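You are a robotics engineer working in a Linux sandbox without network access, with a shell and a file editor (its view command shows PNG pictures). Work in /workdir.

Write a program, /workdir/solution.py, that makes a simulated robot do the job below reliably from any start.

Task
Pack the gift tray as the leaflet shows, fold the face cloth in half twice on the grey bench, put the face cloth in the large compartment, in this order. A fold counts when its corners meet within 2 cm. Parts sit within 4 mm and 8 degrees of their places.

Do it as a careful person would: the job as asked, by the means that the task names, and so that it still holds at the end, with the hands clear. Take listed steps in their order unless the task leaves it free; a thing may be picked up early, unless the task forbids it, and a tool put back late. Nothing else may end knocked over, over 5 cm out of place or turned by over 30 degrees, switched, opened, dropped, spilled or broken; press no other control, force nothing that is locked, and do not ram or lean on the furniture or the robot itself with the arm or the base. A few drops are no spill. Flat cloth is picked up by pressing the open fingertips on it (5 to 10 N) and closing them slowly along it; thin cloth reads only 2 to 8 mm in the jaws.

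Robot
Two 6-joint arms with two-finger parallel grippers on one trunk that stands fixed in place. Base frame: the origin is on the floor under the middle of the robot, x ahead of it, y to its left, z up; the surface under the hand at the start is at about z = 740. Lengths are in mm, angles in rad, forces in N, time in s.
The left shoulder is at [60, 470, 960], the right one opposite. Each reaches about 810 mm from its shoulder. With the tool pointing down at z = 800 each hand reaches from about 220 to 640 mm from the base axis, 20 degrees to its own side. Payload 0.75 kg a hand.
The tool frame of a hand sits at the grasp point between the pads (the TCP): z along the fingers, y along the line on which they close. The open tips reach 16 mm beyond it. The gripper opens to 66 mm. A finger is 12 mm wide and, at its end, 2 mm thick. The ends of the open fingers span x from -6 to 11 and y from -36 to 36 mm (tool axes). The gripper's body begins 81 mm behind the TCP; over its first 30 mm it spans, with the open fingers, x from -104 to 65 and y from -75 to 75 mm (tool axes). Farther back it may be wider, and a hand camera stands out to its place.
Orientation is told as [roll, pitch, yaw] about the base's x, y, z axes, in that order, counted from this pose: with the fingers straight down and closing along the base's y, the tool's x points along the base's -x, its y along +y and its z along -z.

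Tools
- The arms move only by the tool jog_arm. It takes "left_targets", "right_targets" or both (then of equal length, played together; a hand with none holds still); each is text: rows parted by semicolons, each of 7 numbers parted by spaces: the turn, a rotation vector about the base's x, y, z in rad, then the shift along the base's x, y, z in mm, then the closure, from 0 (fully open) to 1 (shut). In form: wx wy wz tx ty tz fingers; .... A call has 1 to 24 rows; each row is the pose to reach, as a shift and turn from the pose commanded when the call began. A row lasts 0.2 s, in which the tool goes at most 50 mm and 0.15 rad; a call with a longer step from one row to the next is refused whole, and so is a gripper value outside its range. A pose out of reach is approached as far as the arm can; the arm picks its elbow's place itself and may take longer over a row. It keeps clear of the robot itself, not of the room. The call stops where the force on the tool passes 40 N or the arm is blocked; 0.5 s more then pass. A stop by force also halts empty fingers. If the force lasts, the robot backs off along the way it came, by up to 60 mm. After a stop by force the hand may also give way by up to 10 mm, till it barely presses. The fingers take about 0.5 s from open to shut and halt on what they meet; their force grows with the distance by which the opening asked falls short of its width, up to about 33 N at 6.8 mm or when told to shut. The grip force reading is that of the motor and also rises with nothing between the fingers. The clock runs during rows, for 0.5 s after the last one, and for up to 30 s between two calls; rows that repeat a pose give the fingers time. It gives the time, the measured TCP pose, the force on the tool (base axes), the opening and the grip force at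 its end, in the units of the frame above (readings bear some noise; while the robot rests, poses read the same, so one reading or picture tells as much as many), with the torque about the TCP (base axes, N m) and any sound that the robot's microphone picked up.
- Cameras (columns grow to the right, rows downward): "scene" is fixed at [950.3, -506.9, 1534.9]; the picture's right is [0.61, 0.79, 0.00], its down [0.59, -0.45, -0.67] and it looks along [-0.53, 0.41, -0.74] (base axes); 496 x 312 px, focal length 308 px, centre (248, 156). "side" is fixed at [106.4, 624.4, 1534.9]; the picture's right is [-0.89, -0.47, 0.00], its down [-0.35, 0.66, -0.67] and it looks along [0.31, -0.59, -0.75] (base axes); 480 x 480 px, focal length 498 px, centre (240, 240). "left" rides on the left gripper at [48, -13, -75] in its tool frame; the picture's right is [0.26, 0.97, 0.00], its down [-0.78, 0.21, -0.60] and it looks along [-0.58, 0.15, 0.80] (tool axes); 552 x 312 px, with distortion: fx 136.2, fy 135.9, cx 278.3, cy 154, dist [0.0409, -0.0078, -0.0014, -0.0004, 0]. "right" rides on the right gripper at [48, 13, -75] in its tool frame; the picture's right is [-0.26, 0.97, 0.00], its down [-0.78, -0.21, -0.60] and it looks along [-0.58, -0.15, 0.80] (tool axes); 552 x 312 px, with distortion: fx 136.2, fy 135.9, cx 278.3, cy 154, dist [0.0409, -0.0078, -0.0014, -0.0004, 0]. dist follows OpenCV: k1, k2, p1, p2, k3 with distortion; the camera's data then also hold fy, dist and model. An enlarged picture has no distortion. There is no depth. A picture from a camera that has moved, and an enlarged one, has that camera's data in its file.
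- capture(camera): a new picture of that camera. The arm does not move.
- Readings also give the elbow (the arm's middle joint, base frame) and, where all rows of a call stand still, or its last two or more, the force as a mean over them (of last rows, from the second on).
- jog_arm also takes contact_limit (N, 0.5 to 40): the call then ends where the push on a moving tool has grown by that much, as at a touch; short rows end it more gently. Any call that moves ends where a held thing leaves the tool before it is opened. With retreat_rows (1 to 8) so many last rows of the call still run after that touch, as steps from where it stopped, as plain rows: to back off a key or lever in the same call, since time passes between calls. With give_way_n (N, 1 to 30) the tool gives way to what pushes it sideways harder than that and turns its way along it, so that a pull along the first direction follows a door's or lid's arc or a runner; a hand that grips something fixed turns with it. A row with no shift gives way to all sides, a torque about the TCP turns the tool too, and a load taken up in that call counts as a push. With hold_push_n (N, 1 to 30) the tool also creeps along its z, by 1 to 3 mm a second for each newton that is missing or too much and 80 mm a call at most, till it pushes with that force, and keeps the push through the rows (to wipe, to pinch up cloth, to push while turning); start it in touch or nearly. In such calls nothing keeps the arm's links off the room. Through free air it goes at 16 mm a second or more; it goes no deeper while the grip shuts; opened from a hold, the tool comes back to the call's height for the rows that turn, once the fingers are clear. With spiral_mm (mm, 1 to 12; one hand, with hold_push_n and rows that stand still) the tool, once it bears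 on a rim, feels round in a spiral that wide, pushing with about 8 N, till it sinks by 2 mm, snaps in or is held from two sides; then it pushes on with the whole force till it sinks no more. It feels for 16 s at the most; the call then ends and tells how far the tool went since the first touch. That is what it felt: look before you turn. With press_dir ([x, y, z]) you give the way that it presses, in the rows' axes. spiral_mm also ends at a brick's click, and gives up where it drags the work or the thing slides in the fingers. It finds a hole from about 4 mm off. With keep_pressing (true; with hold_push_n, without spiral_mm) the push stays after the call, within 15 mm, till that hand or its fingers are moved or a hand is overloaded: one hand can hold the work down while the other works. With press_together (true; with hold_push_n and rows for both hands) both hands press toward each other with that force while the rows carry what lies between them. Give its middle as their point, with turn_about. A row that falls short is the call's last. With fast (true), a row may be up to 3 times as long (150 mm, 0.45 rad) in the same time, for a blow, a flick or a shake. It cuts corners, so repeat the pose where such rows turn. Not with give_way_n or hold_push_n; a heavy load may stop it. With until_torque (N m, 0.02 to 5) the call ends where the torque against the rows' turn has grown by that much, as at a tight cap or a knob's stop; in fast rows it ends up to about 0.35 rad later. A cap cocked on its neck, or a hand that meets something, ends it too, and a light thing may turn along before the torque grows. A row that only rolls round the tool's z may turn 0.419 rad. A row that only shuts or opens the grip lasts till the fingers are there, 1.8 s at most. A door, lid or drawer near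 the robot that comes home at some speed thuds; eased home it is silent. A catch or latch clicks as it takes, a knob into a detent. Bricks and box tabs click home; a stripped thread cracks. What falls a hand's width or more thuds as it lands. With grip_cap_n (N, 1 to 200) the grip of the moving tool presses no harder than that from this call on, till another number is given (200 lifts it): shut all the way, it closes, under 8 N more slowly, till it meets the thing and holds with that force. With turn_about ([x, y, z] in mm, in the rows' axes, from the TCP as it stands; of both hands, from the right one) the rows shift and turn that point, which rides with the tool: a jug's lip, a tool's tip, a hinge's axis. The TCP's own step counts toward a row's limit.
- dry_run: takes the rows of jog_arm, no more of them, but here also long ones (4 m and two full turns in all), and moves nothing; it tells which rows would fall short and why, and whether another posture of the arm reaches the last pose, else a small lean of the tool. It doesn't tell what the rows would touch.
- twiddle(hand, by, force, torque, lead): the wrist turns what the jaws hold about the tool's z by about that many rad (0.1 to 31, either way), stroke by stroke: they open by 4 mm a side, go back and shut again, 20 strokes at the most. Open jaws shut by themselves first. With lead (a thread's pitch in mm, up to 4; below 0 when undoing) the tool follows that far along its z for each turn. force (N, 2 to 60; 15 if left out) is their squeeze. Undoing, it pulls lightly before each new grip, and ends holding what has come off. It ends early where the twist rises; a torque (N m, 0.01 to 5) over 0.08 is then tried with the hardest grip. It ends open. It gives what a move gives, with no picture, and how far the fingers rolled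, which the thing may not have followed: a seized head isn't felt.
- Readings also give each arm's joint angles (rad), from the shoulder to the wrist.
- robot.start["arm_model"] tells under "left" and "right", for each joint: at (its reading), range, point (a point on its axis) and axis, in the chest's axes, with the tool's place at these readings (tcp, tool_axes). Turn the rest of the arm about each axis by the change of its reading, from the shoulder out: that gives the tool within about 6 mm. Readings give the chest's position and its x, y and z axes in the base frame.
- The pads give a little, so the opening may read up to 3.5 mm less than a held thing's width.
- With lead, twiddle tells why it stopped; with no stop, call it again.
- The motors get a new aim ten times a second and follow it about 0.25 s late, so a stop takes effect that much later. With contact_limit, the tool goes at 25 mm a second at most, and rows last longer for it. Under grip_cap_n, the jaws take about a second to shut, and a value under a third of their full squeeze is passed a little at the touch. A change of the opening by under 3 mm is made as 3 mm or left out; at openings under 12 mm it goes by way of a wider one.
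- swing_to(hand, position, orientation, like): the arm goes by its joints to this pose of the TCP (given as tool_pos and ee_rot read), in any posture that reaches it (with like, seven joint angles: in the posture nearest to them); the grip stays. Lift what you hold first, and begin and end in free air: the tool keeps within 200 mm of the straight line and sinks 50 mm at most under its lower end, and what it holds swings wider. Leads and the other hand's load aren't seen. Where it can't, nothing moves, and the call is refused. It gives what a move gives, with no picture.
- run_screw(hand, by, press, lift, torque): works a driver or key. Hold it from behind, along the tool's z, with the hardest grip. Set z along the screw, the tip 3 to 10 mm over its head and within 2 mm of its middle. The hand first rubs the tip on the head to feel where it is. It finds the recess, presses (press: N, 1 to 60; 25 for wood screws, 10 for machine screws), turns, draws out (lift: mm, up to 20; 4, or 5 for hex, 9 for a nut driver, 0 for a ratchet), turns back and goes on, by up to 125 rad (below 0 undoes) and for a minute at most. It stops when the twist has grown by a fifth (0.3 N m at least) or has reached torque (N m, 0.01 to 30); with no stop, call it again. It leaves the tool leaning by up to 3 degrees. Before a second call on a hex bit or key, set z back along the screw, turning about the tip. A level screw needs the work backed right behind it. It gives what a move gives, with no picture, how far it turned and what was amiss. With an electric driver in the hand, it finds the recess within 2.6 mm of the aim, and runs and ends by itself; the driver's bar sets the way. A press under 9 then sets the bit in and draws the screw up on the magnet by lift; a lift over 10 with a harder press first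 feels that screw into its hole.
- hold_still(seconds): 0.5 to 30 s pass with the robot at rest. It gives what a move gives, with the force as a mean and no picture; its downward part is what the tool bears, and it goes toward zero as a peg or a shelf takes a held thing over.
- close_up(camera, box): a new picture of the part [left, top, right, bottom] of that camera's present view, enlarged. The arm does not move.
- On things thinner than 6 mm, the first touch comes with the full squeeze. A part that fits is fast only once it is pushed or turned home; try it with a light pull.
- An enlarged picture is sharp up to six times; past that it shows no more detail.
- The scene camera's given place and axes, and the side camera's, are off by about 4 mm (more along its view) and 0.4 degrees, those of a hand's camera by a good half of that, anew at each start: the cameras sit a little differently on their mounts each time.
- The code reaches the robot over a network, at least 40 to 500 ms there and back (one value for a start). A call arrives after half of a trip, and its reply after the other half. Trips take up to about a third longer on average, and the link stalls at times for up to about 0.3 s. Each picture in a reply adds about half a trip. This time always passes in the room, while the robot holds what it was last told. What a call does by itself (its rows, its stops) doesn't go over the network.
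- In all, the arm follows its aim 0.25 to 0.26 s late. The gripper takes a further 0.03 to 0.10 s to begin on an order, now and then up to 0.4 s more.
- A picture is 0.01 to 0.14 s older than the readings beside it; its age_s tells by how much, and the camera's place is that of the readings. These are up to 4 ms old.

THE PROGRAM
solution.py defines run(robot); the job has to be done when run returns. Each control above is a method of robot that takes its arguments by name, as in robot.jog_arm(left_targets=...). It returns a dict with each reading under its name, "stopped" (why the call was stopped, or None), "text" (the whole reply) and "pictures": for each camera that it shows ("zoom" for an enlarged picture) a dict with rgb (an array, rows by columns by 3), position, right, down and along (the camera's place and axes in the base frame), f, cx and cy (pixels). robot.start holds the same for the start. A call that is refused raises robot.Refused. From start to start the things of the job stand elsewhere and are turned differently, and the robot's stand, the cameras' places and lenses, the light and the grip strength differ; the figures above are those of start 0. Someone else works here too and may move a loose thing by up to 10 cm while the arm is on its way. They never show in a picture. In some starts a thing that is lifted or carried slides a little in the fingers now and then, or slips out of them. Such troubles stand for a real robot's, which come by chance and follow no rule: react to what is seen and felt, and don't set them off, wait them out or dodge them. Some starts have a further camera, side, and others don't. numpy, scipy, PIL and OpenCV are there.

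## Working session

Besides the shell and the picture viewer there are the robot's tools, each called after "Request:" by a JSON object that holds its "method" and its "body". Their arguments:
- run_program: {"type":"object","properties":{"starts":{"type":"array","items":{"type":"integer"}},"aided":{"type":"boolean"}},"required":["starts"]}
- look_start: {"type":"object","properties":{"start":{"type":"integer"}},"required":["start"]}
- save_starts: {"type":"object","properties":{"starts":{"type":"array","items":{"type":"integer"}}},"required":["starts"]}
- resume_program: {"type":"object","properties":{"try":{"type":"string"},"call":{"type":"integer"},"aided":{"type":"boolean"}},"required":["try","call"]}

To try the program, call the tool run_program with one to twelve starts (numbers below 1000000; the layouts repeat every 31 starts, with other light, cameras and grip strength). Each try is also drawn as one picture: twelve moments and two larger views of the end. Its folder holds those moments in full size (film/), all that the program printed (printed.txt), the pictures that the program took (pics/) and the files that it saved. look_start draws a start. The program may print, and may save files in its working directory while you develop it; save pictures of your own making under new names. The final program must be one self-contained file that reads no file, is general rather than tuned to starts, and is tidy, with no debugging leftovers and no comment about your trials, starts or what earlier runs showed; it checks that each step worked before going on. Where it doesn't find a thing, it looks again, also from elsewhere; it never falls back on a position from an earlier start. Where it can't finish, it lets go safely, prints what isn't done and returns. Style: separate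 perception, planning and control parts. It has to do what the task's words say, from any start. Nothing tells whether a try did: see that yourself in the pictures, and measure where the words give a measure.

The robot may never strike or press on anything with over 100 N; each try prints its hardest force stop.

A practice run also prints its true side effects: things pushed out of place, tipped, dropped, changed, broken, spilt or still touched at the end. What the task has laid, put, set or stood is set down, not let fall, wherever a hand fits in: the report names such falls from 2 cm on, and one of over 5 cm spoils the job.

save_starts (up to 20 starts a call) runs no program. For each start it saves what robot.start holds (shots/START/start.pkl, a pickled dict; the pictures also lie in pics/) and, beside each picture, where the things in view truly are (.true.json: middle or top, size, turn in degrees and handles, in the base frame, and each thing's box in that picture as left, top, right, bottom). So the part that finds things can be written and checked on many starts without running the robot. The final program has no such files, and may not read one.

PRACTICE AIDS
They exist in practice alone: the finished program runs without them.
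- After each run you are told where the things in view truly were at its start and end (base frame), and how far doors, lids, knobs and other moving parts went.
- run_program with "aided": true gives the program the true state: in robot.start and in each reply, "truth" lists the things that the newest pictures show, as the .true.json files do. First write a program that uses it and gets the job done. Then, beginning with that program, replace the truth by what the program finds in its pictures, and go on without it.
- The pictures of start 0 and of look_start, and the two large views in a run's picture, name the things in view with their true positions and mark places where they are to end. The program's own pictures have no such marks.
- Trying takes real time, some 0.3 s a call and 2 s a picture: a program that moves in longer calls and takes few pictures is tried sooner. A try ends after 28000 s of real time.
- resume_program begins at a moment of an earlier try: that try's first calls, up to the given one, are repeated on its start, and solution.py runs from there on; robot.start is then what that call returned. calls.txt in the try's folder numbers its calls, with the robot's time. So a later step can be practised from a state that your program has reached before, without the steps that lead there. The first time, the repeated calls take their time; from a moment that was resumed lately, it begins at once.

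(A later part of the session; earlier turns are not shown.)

View /workdir/tmp/m.png

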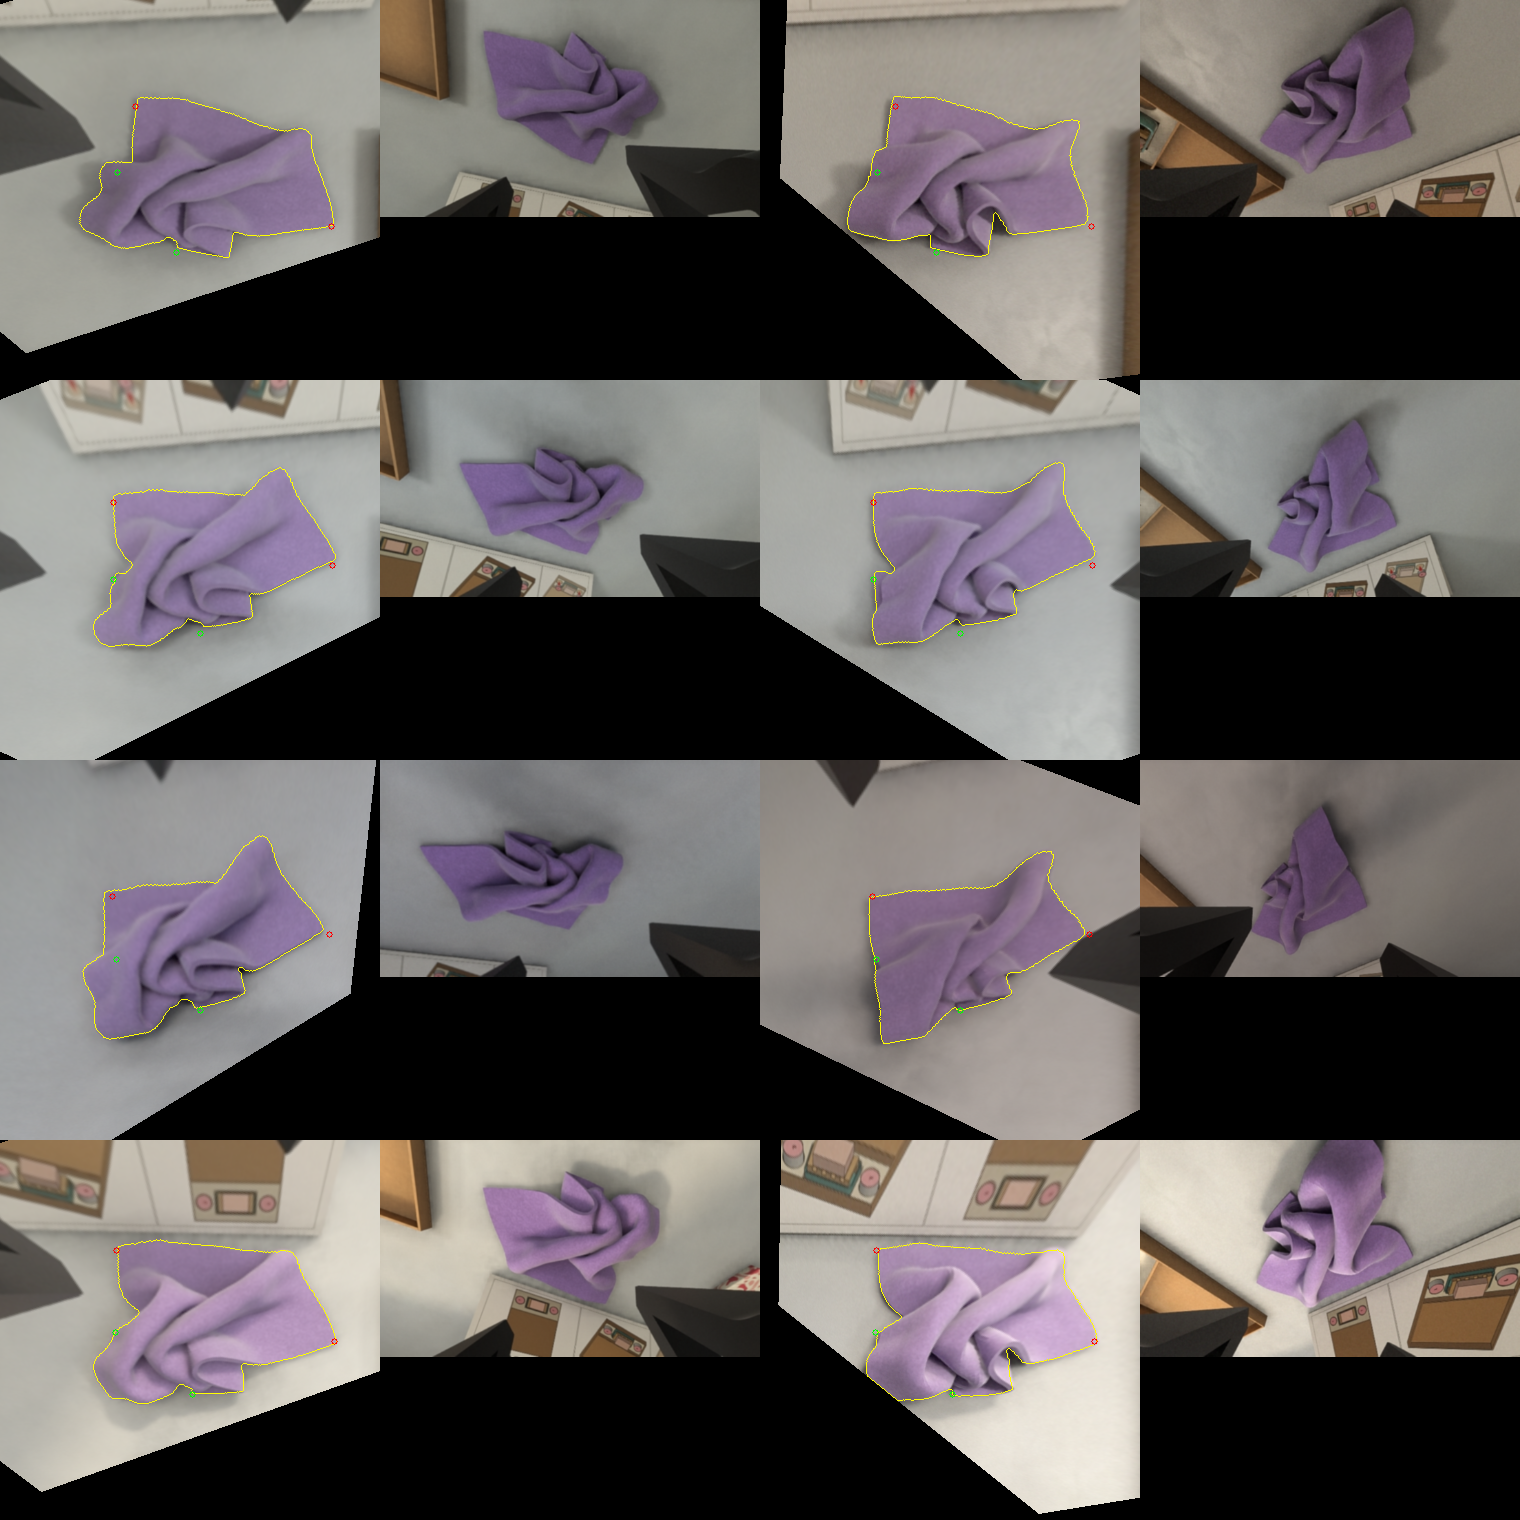

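```bash
cd /workdir && grep -l hold_push exp/*.py; grep -h hold_push exp/e*.py exp/base.py | cut -c1-220; for r in 011 012 016 017; do echo == $r; cut -c1-230 runs/${r}_start15/out.txt; done
```

```text
exp/e2.py
exp/e5.py
    r=b.rel(right=(z,z,g),n=8,opts=dict(hold_push_n=7)); print(b.last['t'],b.state('right'),r['text'][-300:])
    r=b.rel(right=(z,z,1),n=10,hold=2,opts=dict(hold_push_n=7)); print(b.last['t'],b.state('right'))
        m.set_jaws({h:gap},rows=8,hold_push_n=7); m.set_jaws({h:0},rows=10,hold_push_n=7); m.set_jaws({h:0},rows=2)
== 011
start     n1 t292 [[435, 53, 749], [376, -32, 743], [452, -169, 743], [499, 48, 745]] 0.33 798.0
[402.2  -44.62 752.    -0.21   0.24  -0.05]
heap      n6 t298 [[431, 54, 753], [379, -36, 743], [450, -171, 743], [498, 48, 744]] 0.32 788.0 | l [403.4 -48.3 762.8] o65.9 Fz8
heap      n8 t306 [[420, 39, 755], [377, -54, 743], [449, -180, 743], [501, 48, 744]] 0.34 787.0 | l [405.5 -49.7 761.9] o11.8 Fz6
dragged   n9 t308 [[396, 116, 753], [341, 30, 743], [387, -108, 743], [485, 106, 745]] 0.34 787.0 | l [368.2  29.8 760.7] o11.5 Fz5
free      n11 t311 [[398, 148, 749], [346, 57, 743], [380, -85, 743], [497, 119, 745]] 0.36 793.0 | l [363.6  36.  832.2] o59.4 Fz-4
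pinch dn  n18 t320 [[398, 148, 749], [346, 57, 743], [382, -82, 743], [497, 119, 745]] 0.36 793.0 | r [373.8 -54.6 742.6] o45.4 Fz12
   lateral [ 1.1   3.35  8.6  -0.    0.01  0.01]
pinch     n20 t324 [[398, 148, 749], [345, 58, 743], [378, -79, 755], [498, 119, 745]] 0.36 795.0 | r [376.2 -52.4 743.2] o3.1 Fz13
leanR     n21 t325 [[399, 147, 749], [344, 59, 743], [370, -88, 748], [498, 119, 745]] 0.37 794.0 | r [368.4 -58.2 745.2] o2.5 Fz-2
pinch dn  n24 t331 [[399, 147, 748], [344, 59, 743], [371, -90, 749], [498, 118, 747]] 0.37 794.0 | l [472.7 109.2 740.5] o42.2 Fz11 | r [368.4 -59.6 745.9] o2.5 Fz-2
   lateral [ 1.76 -2.45  6.53  0.01  0.   -0.02]
pinch     n26 t339 [[403, 143, 746], [344, 59, 743], [377, -90, 752], [492, 123, 747]] 0.34 794.0 | l [473.8 108.8 740.3] o4.2 Fz10 | r [367.9 -60.2 746. ] o2.5 Fz-2
real 111 sim 339
== 012
start     n1 t340 [[403, 143, 746], [344, 59, 743], [377, -90, 752], [492, 123, 747]] 0.34 794.0 | l [474.  108.6 740.8] o4.2 Fz11 | r [368.1 -59.9 747. ] o2.5 Fz-1
up        n2 t342 [[432, 90, 753], [385, -27, 743], [445, -107, 932], [424, 153, 892]] 0.26 937.0 | l [413.8 133.4 894.2] o4.2 Fz-1 | r [422.5 -91.1 924.4] o2.5 Fz-2
hang      n4 t346 [[458, 171, 856], [412, -92, 839], [449, -109, 1077], [441, 158, 1071]] 0.19 1085.0 | l [ 430.7  138.5 1071.9] o4.2 Fz-4 | r [ 427.5  -94.8 1064.9] o2.5 Fz-4
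wider     n7 t347 [[441, 168, 851], [416, -101, 843], [443, -109, 1082], [438, 161, 1070]] 0.19 1083.0 | l [ 424.5  141.3 1069.8] o4.2 Fz3 | r [ 425.2 -103.  1069.5] o3.1 Fz5
low       n9 t349 [[501, 168, 830], [475, -100, 820], [481, -107, 1053], [479, 166, 1046]] 0.18 1059.0 | l [ 465.8  147.  1045.8] o4.2 Fz-3 | r [ 465.4 -106.3 1046.5] o2.7 Fz-4
lay       n10 t351 [[445, 167, 769], [415, -101, 761], [435, -108, 992], [433, 168, 988]] 0.17 1000.0 | l [420.  148.4 986.8] o4.2 Fz-1 | r [ 420.2 -107.6  988.1] o2.5 Fz1
lay       n11 t353 [[387, 168, 743], [387, -105, 743], [348, -110, 942], [346, 169, 940]] 0.28 952.0 | l [332.4 148.4 938.9] o4.2 Fz0 | r [ 332.  -109.9  940.3] o2.5 Fz-0
lay       n12 t355 [[385, 169, 744], [386, -105, 743], [282, -108, 869], [279, 171, 868]] 0.5 881.0 | l [265.6 149.9 867.5] o4.4 Fz3 | r [ 265.4 -107.9  867.8] o2.5 Fz4
over      n16 t357 [[384, 169, 744], [386, -105, 743], [272, -109, 863], [270, 169, 865]] 0.54 879.0 | l [254.8 149.  864.4] o4.2 Fz-1 | r [ 255.  -109.2  864. ] o2.5 Fz-0
over      n17 t359 [[384, 169, 744], [386, -105, 743], [340, -109, 810], [339, 168, 812]] 0.49 829.0 | l [324.  148.5 812.5] o4.2 Fz0 | r [ 323.3 -110.1  812. ] o2.5 Fz1
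down      n20 t361 [[384, 169, 744], [386, -105, 743], [382, -108, 754], [380, 169, 755]] 0.47 772.0 | l [365.  149.8 755.5] o4.2 Fz2 | r [ 364.5 -109.   755.2] o2.5 Fz3
open      n22 t364 [[377, 160, 744], [395, -111, 743], [406, -108, 749], [373, 154, 758]] 0.49 776.0 | l [357.3 134.  758. ] o6.7 Fz-0 | r [ 378.1 -129.1  747.8] o6.9 Fz2
free      n23 t366 [[377, 161, 743], [395, -111, 743], [406, -108, 749], [381, 160, 749]] 0.49 764.0 | l [369.9 173.9 823. ] o29.8 Fz-5 | r [ 371.9 -136.5  821.2] o29.8 Fz-5
end       n27 t371 [[377, 161, 743], [395, -111, 743], [406, -108, 749], [381, 160, 749]] 0.49 764.0 | l [ 301.   248.5 1028. ] o29.8 Fz-3 | r [ 299.1 -289.2 1027.1] o29.8 Fz1
real 87 sim 371
== 016
start     n2 t398 [[395, -136, 749], [395, -94, 743], [406, -90, 748], [402, -151, 743]] 0.29 773.0 | l [ 304.7  246.5 1051.2] o29.6 Fz2 | r [ 297.3 -291.6 1027.8] o29.8 Fz1
fence     n5 t405 [[395, -136, 749], [395, -94, 743], [406, -90, 748], [402, -151, 743]] 0.29 773.0 | l [ 303.9  247.  1051.5] o29.6 Fz1 | r [ 355.3 -175.5  740.8] o50.8 Fz11
push      n6 t408 [[395, -122, 749], [395, -83, 747], [407, -77, 751], [399, -127, 743]] 0.27 773.0 | l [ 303.4  247.5 1051.5] o29.6 Fz-0 | r [ 353.9 -132.2  740.6] o50.0 Fz2
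push      n7 t409 [[397, -111, 749], [396, -70, 743], [407, -63, 748], [401, -116, 743]] 0.28 773.0 | l [ 303.4  247.5 1051.5] o29.6 Fz0 | r [ 355.5 -121.   740.8] o50.0 Fz3
push      n8 t410 [[395, -94, 750], [393, -53, 743], [404, -45, 748], [400, -99, 743]] 0.28 773.0 | l [ 303.7  247.8 1051.6] o29.6 Fz1 | r [ 353.6 -104.2  740.9] o50.0 Fz2
push      n9 t411 [[397, -81, 750], [393, -40, 743], [404, -31, 748], [401, -87, 743]] 0.27 773.0 | l [ 303.7  247.8 1051.6] o29.6 Fz0 | r [354.9 -92.9 741.4] o50.0 Fz2
pushed    n11 t413 [[400, -80, 749], [393, -40, 743], [403, -32, 748], [404, -93, 743]] 0.29 772.0 | l [ 303.7  247.8 1051.9] o29.6 Fz-0 | r [ 353.9 -107.9  785.1] o50.0 Fz-4
pinch dn  n15 t420 [[402, -74, 756], [394, -36, 743], [405, -27, 753], [408, -87, 743]] 0.28 772.0 | l [ 302.9  248.6 1051.9] o29.6 Fz-0 | r [361.4 -38.8 749.4] o61.3 Fz18
   lateral [ 3.36  4.48 13.42 -0.    0.02  0.02]
pinch     n17 t425 [[400, -58, 753], [391, -42, 747], [401, -42, 755], [403, -73, 743]] 0.24 775.0 | l [ 302.9  248.6 1051.9] o29.6 Fz-1 | r [360.1 -34.2 749.5] o15.5 Fz17
hang      n19 t428 [[399, -17, 920], [391, -1, 915], [401, 1, 923], [408, -22, 897]] 0.14 943.0 | l [ 302.8  248.7 1052.5] o29.6 Fz-0 | r [359.5   4.9 917.4] o13.2 Fz-4
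above     n21 t432 [[530, -309, 932], [522, -293, 927], [532, -291, 935], [538, -314, 909]] 0.15 956.0 | l [ 302.8  248.7 1052.5] o29.6 Fz-0 | r [ 491.8 -288.4  930.4] o13.2 Fz-3
laid      n22 t437 [[530, -421, 770], [522, -405, 765], [531, -402, 773], [534, -432, 751]] 0.22 794.0 | l [ 302.7  248.8 1053.2] o29.6 Fz-0 | r [ 491.2 -401.2  766.9] o13.2 Fz4
open      n24 t440 [[531, -428, 772], [522, -406, 767], [531, -402, 776], [531, -439, 749]] 0.23 792.0 | l [ 302.7  248.8 1053.2] o29.6 Fz0 | r [ 491.1 -400.5  766.9] o44.5 Fz-0
free      n25 t442 [[528, -437, 777], [519, -419, 766], [529, -416, 779], [530, -441, 749]] 0.23 795.0 | l [ 302.7  248.8 1053.2] o29.6 Fz-0 | r [ 488.5 -400.9  830.6] o44.7 Fz-4
end       n28 t444 [[528, -437, 777], [519, -419, 766], [529, -416, 779], [530, -441, 749]] 0.23 795.0 | l [ 302.6  248.9 1053.5] o29.6 Fz-1
real 151 sim 444
== 017
start     n1 t372 [[377, 161, 743], [395, -111, 743], [406, -108, 749], [381, 160, 749]] 0.49 764.0 | l [ 301.2  248.3 1029.3] o29.8 Fz-3 | r [ 299.1 -289.2 1027.1] o29.8 Fz1
pinch dn  n4 t377 [[375, 159, 744], [395, -111, 743], [406, -108, 749], [380, 159, 754]] 0.5 763.0 | l [339.5 149.3 741.2] o39.7 Fz22 | r [ 298.  -290.2 1026.4] o29.8 Fz1
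   lateral [-0.22 -0.07  5.21  0.    0.   -0.  ]
pinch     n6 t382 [[372, 161, 746], [397, -105, 743], [408, -100, 749], [369, 161, 772]] 0.48 772.0 | l [341.2 144.1 742.7] o4.6 Fz17 | r [ 298.2 -290.8 1027. ] o29.8 Fz-0
lift      n7 t383 [[376, 141, 798], [397, -105, 743], [408, -100, 749], [381, 129, 819]] 0.46 819.0 | l [341.1 133.5 794.7] o4.4 Fz-5 | r [ 298.2 -290.8 1027. ] o29.8 Fz-1
top       n8 t387 [[385, -12, 841], [397, -105, 743], [408, -100, 749], [390, -35, 857]] 0.28 857.0 | l [353.7 -23.4 831.6] o4.4 Fz-1 | r [ 297.8 -291.1 1026.6] o29.8 Fz-0
down      n10 t389 [[388, -56, 779], [396, -105, 743], [408, -100, 749], [395, -75, 794]] 0.27 794.0 | l [359.2 -66.5 765.4] o4.4 Fz2 | r [ 297.5 -291.4 1026.6] o29.8 Fz-0
open      n12 t391 [[387, -54, 776], [396, -104, 743], [408, -99, 749], [404, -93, 780]] 0.27 791.0 | l [360.1 -68.7 766.2] o29.8 Fz3 | r [ 297.4 -291.5 1027.2] o29.8 Fz-1
free      n13 t393 [[398, -84, 762], [396, -104, 743], [408, -99, 748], [408, -103, 753]] 0.27 780.0 | l [358.5 -64.1 812.6] o29.8 Fz-4 | r [ 297.4 -291.5 1027.2] o29.8 Fz-0
end       n15 t396 [[398, -84, 762], [396, -104, 743], [408, -99, 748], [408, -103, 753]] 0.27 782.0 | l [ 305.9  245.5 1040.1] o29.8 Fz2 | r [ 297.4 -291.5 1027.2] o29.8 Fz-0
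pinch dn  n19 t402 [[394, -82, 765], [396, -104, 743], [408, -99, 750], [406, -103, 756]] 0.27 781.0 | l [ 305.1  246.8 1040.4] o29.8 Fz0 | r [369.5 -87.2 748.3] o45.4 Fz13
   lateral [-0.34  2.88  8.28  0.    0.    0.01]
pinch     n21 t407 [[391, -82, 768], [392, -95, 753], [403, -100, 767], [399, -97, 778]] 0.25 779.0 | l [ 304.7  247.1 1040.1] o29.8 Fz1 | r [369.2 -84.1 747.7] o9.7 Fz12
hang      n23 t410 [[390, -41, 928], [391, -54, 914], [403, -58, 929], [399, -54, 939]] 0.12 939.0 | l [ 304.3  247.6 1040.7] o29.8 Fz-0 | r [368.8 -43.6 909.3] o8.8 Fz-5
above     n25 t414 [[522, -277, 943], [522, -289, 929], [533, -295, 944], [530, -291, 954]] 0.12 954.0 | l [ 304.3  247.6 1040.7] o29.8 Fz-0 | r [ 500.3 -279.8  923.4] o8.8 Fz-2
laid      n26 t418 [[524, -388, 778], [524, -402, 763], [535, -408, 777], [531, -404, 789]] 0.22 789.0 | l [ 303.9  248.  1040.7] o29.8 Fz0 | r [ 501.9 -393.   757.4] o8.6 Fz6
open      n28 t421 [[530, -389, 766], [518, -407, 747], [532, -413, 749], [531, -415, 756]] 0.23 786.0 | l [ 304.3  248.5 1040.7] o29.8 Fz0 | r [ 502.3 -392.5  757.2] o44.7 Fz-0
free      n29 t423 [[530, -395, 765], [516, -412, 748], [532, -417, 750], [532, -418, 756]] 0.24 787.0 | l [ 304.3  248.6 1041. ] o29.8 Fz-0 | r [ 499.9 -417.6  817.9] o44.7 Fz-5
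end       n31 t426 [[530, -395, 765], [516, -412, 748], [532, -417, 750], [532, -418, 756]] 0.24 787.0 | l [ 304.6  248.8 1041.1] o29.8 Fz1
real 176 sim 426
```

```bash
cd /workdir && ls && wc -l src/*.py exp/*.py an/*.py tools/* && cat src/a_geometry.py src/b_models.py
```

```text
__pycache__
an
exp
pics
runs
shots
solution.py
src
start0
tmp
tools
   175 src/a_geometry.py
    68 src/b_models.py
   411 src/c_perception.py
   136 src/d_planning.py
   145 src/e_control.py
   390 src/f_packing.py
     2 exp/_state.py
    68 exp/base.py
    19 exp/c1.py
    22 exp/c2.py
    13 exp/c3.py
    18 exp/c4.py
    22 exp/c5.py
    38 exp/dbg.py
    29 exp/e1.py
    31 exp/e2.py
    28 exp/e3.py
    10 exp/e4.py
    24 exp/e5.py
    10 exp/p1.py
    20 exp/p2.py
    43 exp/res.py
    23 exp/spy2.py
    20 an/col.py
     7 an/con.py
    18 an/conv.py
    15 an/conv2.py
    14 an/cv1.py
    13 an/det.py
    17 an/dims.py
    21 an/dims2.py
    51 an/dims3.py
    11 an/fing.py
    32 an/fing2.py
   106 an/fit0.py
    13 an/fit1.py
    26 an/fit2.py
    16 an/fit3.py
    32 an/fit4.py
    19 an/fric.py
    25 an/fric2.py
    19 an/fric3.py
    27 an/fric4.py
    29 an/fric5.py
    16 an/lay.py
    33 an/lib.py
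    15 an/truth.py
    11 an/zerr.py
     2 tools/mk.sh
     2 tools/mkx.sh
    15 tools/mont.py
    18 tools/state.py
  2388 total
"""Pack the gift tray, fold the face cloth twice and lay it in the large compartment.

Lengths are in mm and angles in rad. A frame is a 4 x 4 matrix. A pose is the vector
[x, y, z, yaw, lean_x, lean_y] of the fingertips of a tool that points down but for its lean.
"""
import itertools

import cv2
import numpy as np
from scipy import ndimage
from scipy.spatial import ConvexHull
from scipy.spatial.transform import Rotation

BENCH = 740.0
HANDS = ("left", "right")


class Trouble(Exception):
    """A step that could not be done."""


# ======================================================================== geometry

UP = np.array([0.0, 0.0, 1.0])
TOOL_DOWN = np.diag([-1.0, 1.0, -1.0])
FINGERTIPS = np.array([3.3, 0.0, 16.0])
WRIST = np.array([0.0, 0.0, -200.0])


def turn(vector):
    return cv2.Rodrigues(np.array(vector, float))[0]


def turn_vector(axes):
    return Rotation.from_matrix(axes).as_rotvec()


def nearest_turn(matrix):
    u, _, v = np.linalg.svd(matrix)
    return u @ v


def norm(vector):
    return np.linalg.norm(vector, axis=-1)


def unit(vector):
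    return vector / np.maximum(norm(vector), 1e-9)[..., None]


def wrap(angle, period=2 * np.pi):
    return (angle + period / 2) % period - period / 2


def heading(angle):
    return np.array([np.cos(angle), np.sin(angle)])


def angle_of(vector):
    return np.arctan2(vector[1], vector[0])


def frame(origin, axes=np.eye(3)):
    result = np.eye(4)
    result[:3, :3], result[:3, 3] = axes, origin
    return result


def level_frame(x, y, z, yaw):
    return frame([x, y, z], turn(UP * yaw))


def nudge(change):
    """The frame of a small shift and turn."""
    return frame(change[:3], turn(change[3:6]))


def inverse(rigid):
    return frame(-rigid[:3, :3].T @ rigid[:3, 3], rigid[:3, :3].T)


def apply(rigid, points):
    return points @ rigid[:3, :3].T + rigid[:3, 3]


def yaw_of(rigid):
    return angle_of(rigid[:, 0])


def tilt_of(rigid):
    return np.arccos(np.clip(rigid[2, 2], -1, 1))


def make_pose(place, z, yaw, lean=(0.0, 0.0)):
    return np.array([place[0], place[1], z, yaw, lean[0], lean[1]])


def raised(pose, by):
    return pose + np.array([0, 0, by, 0, 0, 0])


def tool_frame(pose):
    axes = turn([pose[5], -pose[4], 0]) @ turn(UP * pose[3]) @ TOOL_DOWN
    return frame(pose[:3] - axes @ FINGERTIPS, axes)


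def drawn_back(pose, by):
    """The pose moved backward along the fingers."""
    return pose - np.r_[by * tool_frame(pose)[:3, 2], 0, 0, 0]


def wrist_of(pose):
    return apply(tool_frame(pose), WRIST)


def swung(pose, goal):
    """The pose with the goal's place and yaw that is reached from the given one by the wrist alone."""
    result = np.r_[goal[:2], pose[2], goal[3], pose[4:]]
    for _ in range(6):
        miss = wrist_of(result) - wrist_of(pose)
        result += np.r_[0, 0, -miss[2], 0, miss[:2] / norm(FINGERTIPS - WRIST)]
    return result


def pose_of(tool, near_yaw):
    pointing = tool[:3, 2]
    lean = unit(pointing[:2]) * np.arccos(np.clip(-pointing[2], -1, 1))
    yaw = angle_of((turn([-lean[1], lean[0], 0]) @ tool[:3, :3] @ TOOL_DOWN)[:, 0])
    return np.r_[apply(tool, FINGERTIPS), near_yaw + wrap(yaw - near_yaw), lean]


class Arm:
    """Kinematics of one arm."""

    JOINTS = [0, 1, 3, 4, 5, 6]

    def __init__(self, model, chest):
        self.zero = np.array(model["at"])[self.JOINTS]
        self.points = np.array(model["point"])[self.JOINTS] + chest
        self.axes = unit(np.array(model["axis"])[self.JOINTS])
        self.tool = frame(np.array(model["tcp"]) + chest, nearest_turn(np.array(model["tool_axes"]).T))
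        self.shoulder = self.points[1]

    def links(self, joints):
        link = np.eye(4)
        for point, axis, angle in zip(self.points, self.axes, joints - self.zero):
            axes = turn(axis * angle)
            link = link @ frame(point - axes @ point, axes)
            yield link

    def tool_at(self, joints):
        *_, last = self.links(joints)
        return last @ self.tool

    def joints_for(self, target, joints):
        """The joint angles near the given ones that bring the tool nearest to the target."""
        for _ in range(25):
            links = list(self.links(joints))
            tool = links[-1] @ self.tool
            miss = np.r_[target[:3, 3] - tool[:3, 3], 200 * turn_vector(target[:3, :3] @ tool[:3, :3].T)]
            if norm(miss) < 0.02:
                break
            axes = np.array([link[:3, :3] @ axis for link, axis in zip(links, self.axes)])
            points = np.array([apply(link, point) for link, point in zip(links, self.points)])
            slopes = np.hstack([np.cross(axes, tool[:3, 3] - points), 200 * axes]).T
            step = np.linalg.solve(slopes.T @ slopes + 25 * np.eye(6), slopes.T @ miss)
            joints = joints + step / max(1.0, abs(step).max() / 0.3)
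        return joints

    def bearing(self, place):
        return angle_of(np.asarray(place)[:2] - self.shoulder[:2])

    def stretch(self, pose):
        """How far the wrist is from the shoulder in this pose."""
        return norm(wrist_of(pose) - self.shoulder)


# ================================================================= the things' shapes

def block(x, y, z):
    """Corners of the box with these three ranges."""
    return np.array(list(itertools.product(x, y, z)), float)


def ring(radius, z, centre=(0.0, 0.0), count=32):
    return np.array([[*(centre + radius * heading(a)), z] for a in np.arange(count) * 2 * np.pi / count])


def rounded_block(length, width, height, corner, foot, brim):
    """Points of a box on z = 0 whose upright, lower and upper edges are rounded with these radii."""
    centres = itertools.product((corner - length / 2, length / 2 - corner), (corner - width / 2, width / 2 - corner))
    levels = [(z, radius * inset) for rise, inset in ((0, 1), (0.3, 0.3), (1, 0))
              for z, radius in ((rise * foot, foot), (height - rise * brim, brim))]
    points = np.vstack([ring(corner - inset, z, centre, 16) for centre in centres for z, inset in levels])
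    return points[ConvexHull(points).vertices]


def rim(length, width, z, centre=(0.0, 0.0)):
    """Points every few mm round a level rectangle."""
    xs, ys = (middle + np.linspace(-size / 2, size / 2, int(size / 3)) for middle, size in zip(centre, (length, width)))
    return np.vstack([block(xs, ys[[0, -1]], [z]), block(xs[[0, -1]], ys, [z])])


class Shape:
    """Convex pieces, and the mix of log red, green and blue that is higher inside them than around them.

    Steps of that mix outside its span come from shading or from other things.
    """

    def __init__(self, name, size, pieces, contrast, colours=(), hollows=(), span=(-9, 9)):
        self.name, self.size, self.pieces = name, np.array(size, float), pieces
        self.contrast, self.span, self.colours, self.hollows = np.array(contrast), span, colours, hollows

    @property
    def body(self):
        """Points whose hull is what the shape hides."""
        points = np.vstack(self.pieces)
        return np.vstack([points, points * [1, 1, 0]]) if self is LIGHT else points


def finger_pieces(gap):
    """The ends of both fingers, in the tool's frame."""
    finger = np.array([[-1.6, 0.2, 16], [8.2, 0.2, 16], [-1.6, 2.2, 16], [8.2, 2.2, 16],
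                       [-13, 3.3, -16], [14.4, 3.3, -16], [-13, 17.2, -16], [14.4, 17.2, -16]])
    return [(finger + [0, gap / 2, 0]) * [1, side, 1] for side in (1, -1)]


INSERT_TOP, TRAY_FLOOR, WELLS_X, WELLS_Y = 11.4, 4.0, -93.2, 79.5
LARGE_COMPARTMENT = np.array([50.0, 0.0, TRAY_FLOOR])
INSERT_WINDOW = [block((-141.5, -44.5), (-107, 107), [z]) for z in (INSERT_TOP, 28)]
TRAY_WALLS = np.vstack([rim(287, 217, 28), rim(100, 217, 28, (WELLS_X, 0))])
TRAY = Shape("gift tray", (290, 220, 28), [block((-145, 145), (-108.6, 108.6), (0, 28))], (0.4, 0, -1),
             ["brown", "teal", "pink"],
             [block((WELLS_X - 30.4, WELLS_X + 30.4), (-52.2, 52.2), [INSERT_TOP]),
              ring(20, INSERT_TOP, (WELLS_X, WELLS_Y)), ring(20, INSERT_TOP, (WELLS_X, -WELLS_Y))])
DISH = Shape("soap dish", (102, 58, 18), [rounded_block(102, 58, 18, 8.5, 5, 2)], (-1, 1, 0), ["teal"], span=(-0.02, 0.18))
RACK = Shape("slatted rack", (88, 48, 23),
             [block((-44, 44), (16 * side, 24 * side), (0, 16.5)) for side in (1, -1)]
             + [block((x - 4.8, x + 4.8), (-24, 24), (16.5, 23)) for x in np.linspace(-39.2, 39.2, 5)],
             (1, 0, -1), ["brown"])
SOAP = Shape("guest soap", (66, 44, 22), [rounded_block(66, 44, 22, 3.5, 3, 3)], (1.2, -0.7, 0.5), ["pink"])
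LIGHT = Shape("tea light", (38, 38, 24), [ring(18.9, 24)], (1, -1, 0), ["pink"])
FINGERS = Shape("fingers", (0, 0, 0), [], (-0.3, -0.3, -0.3))
```

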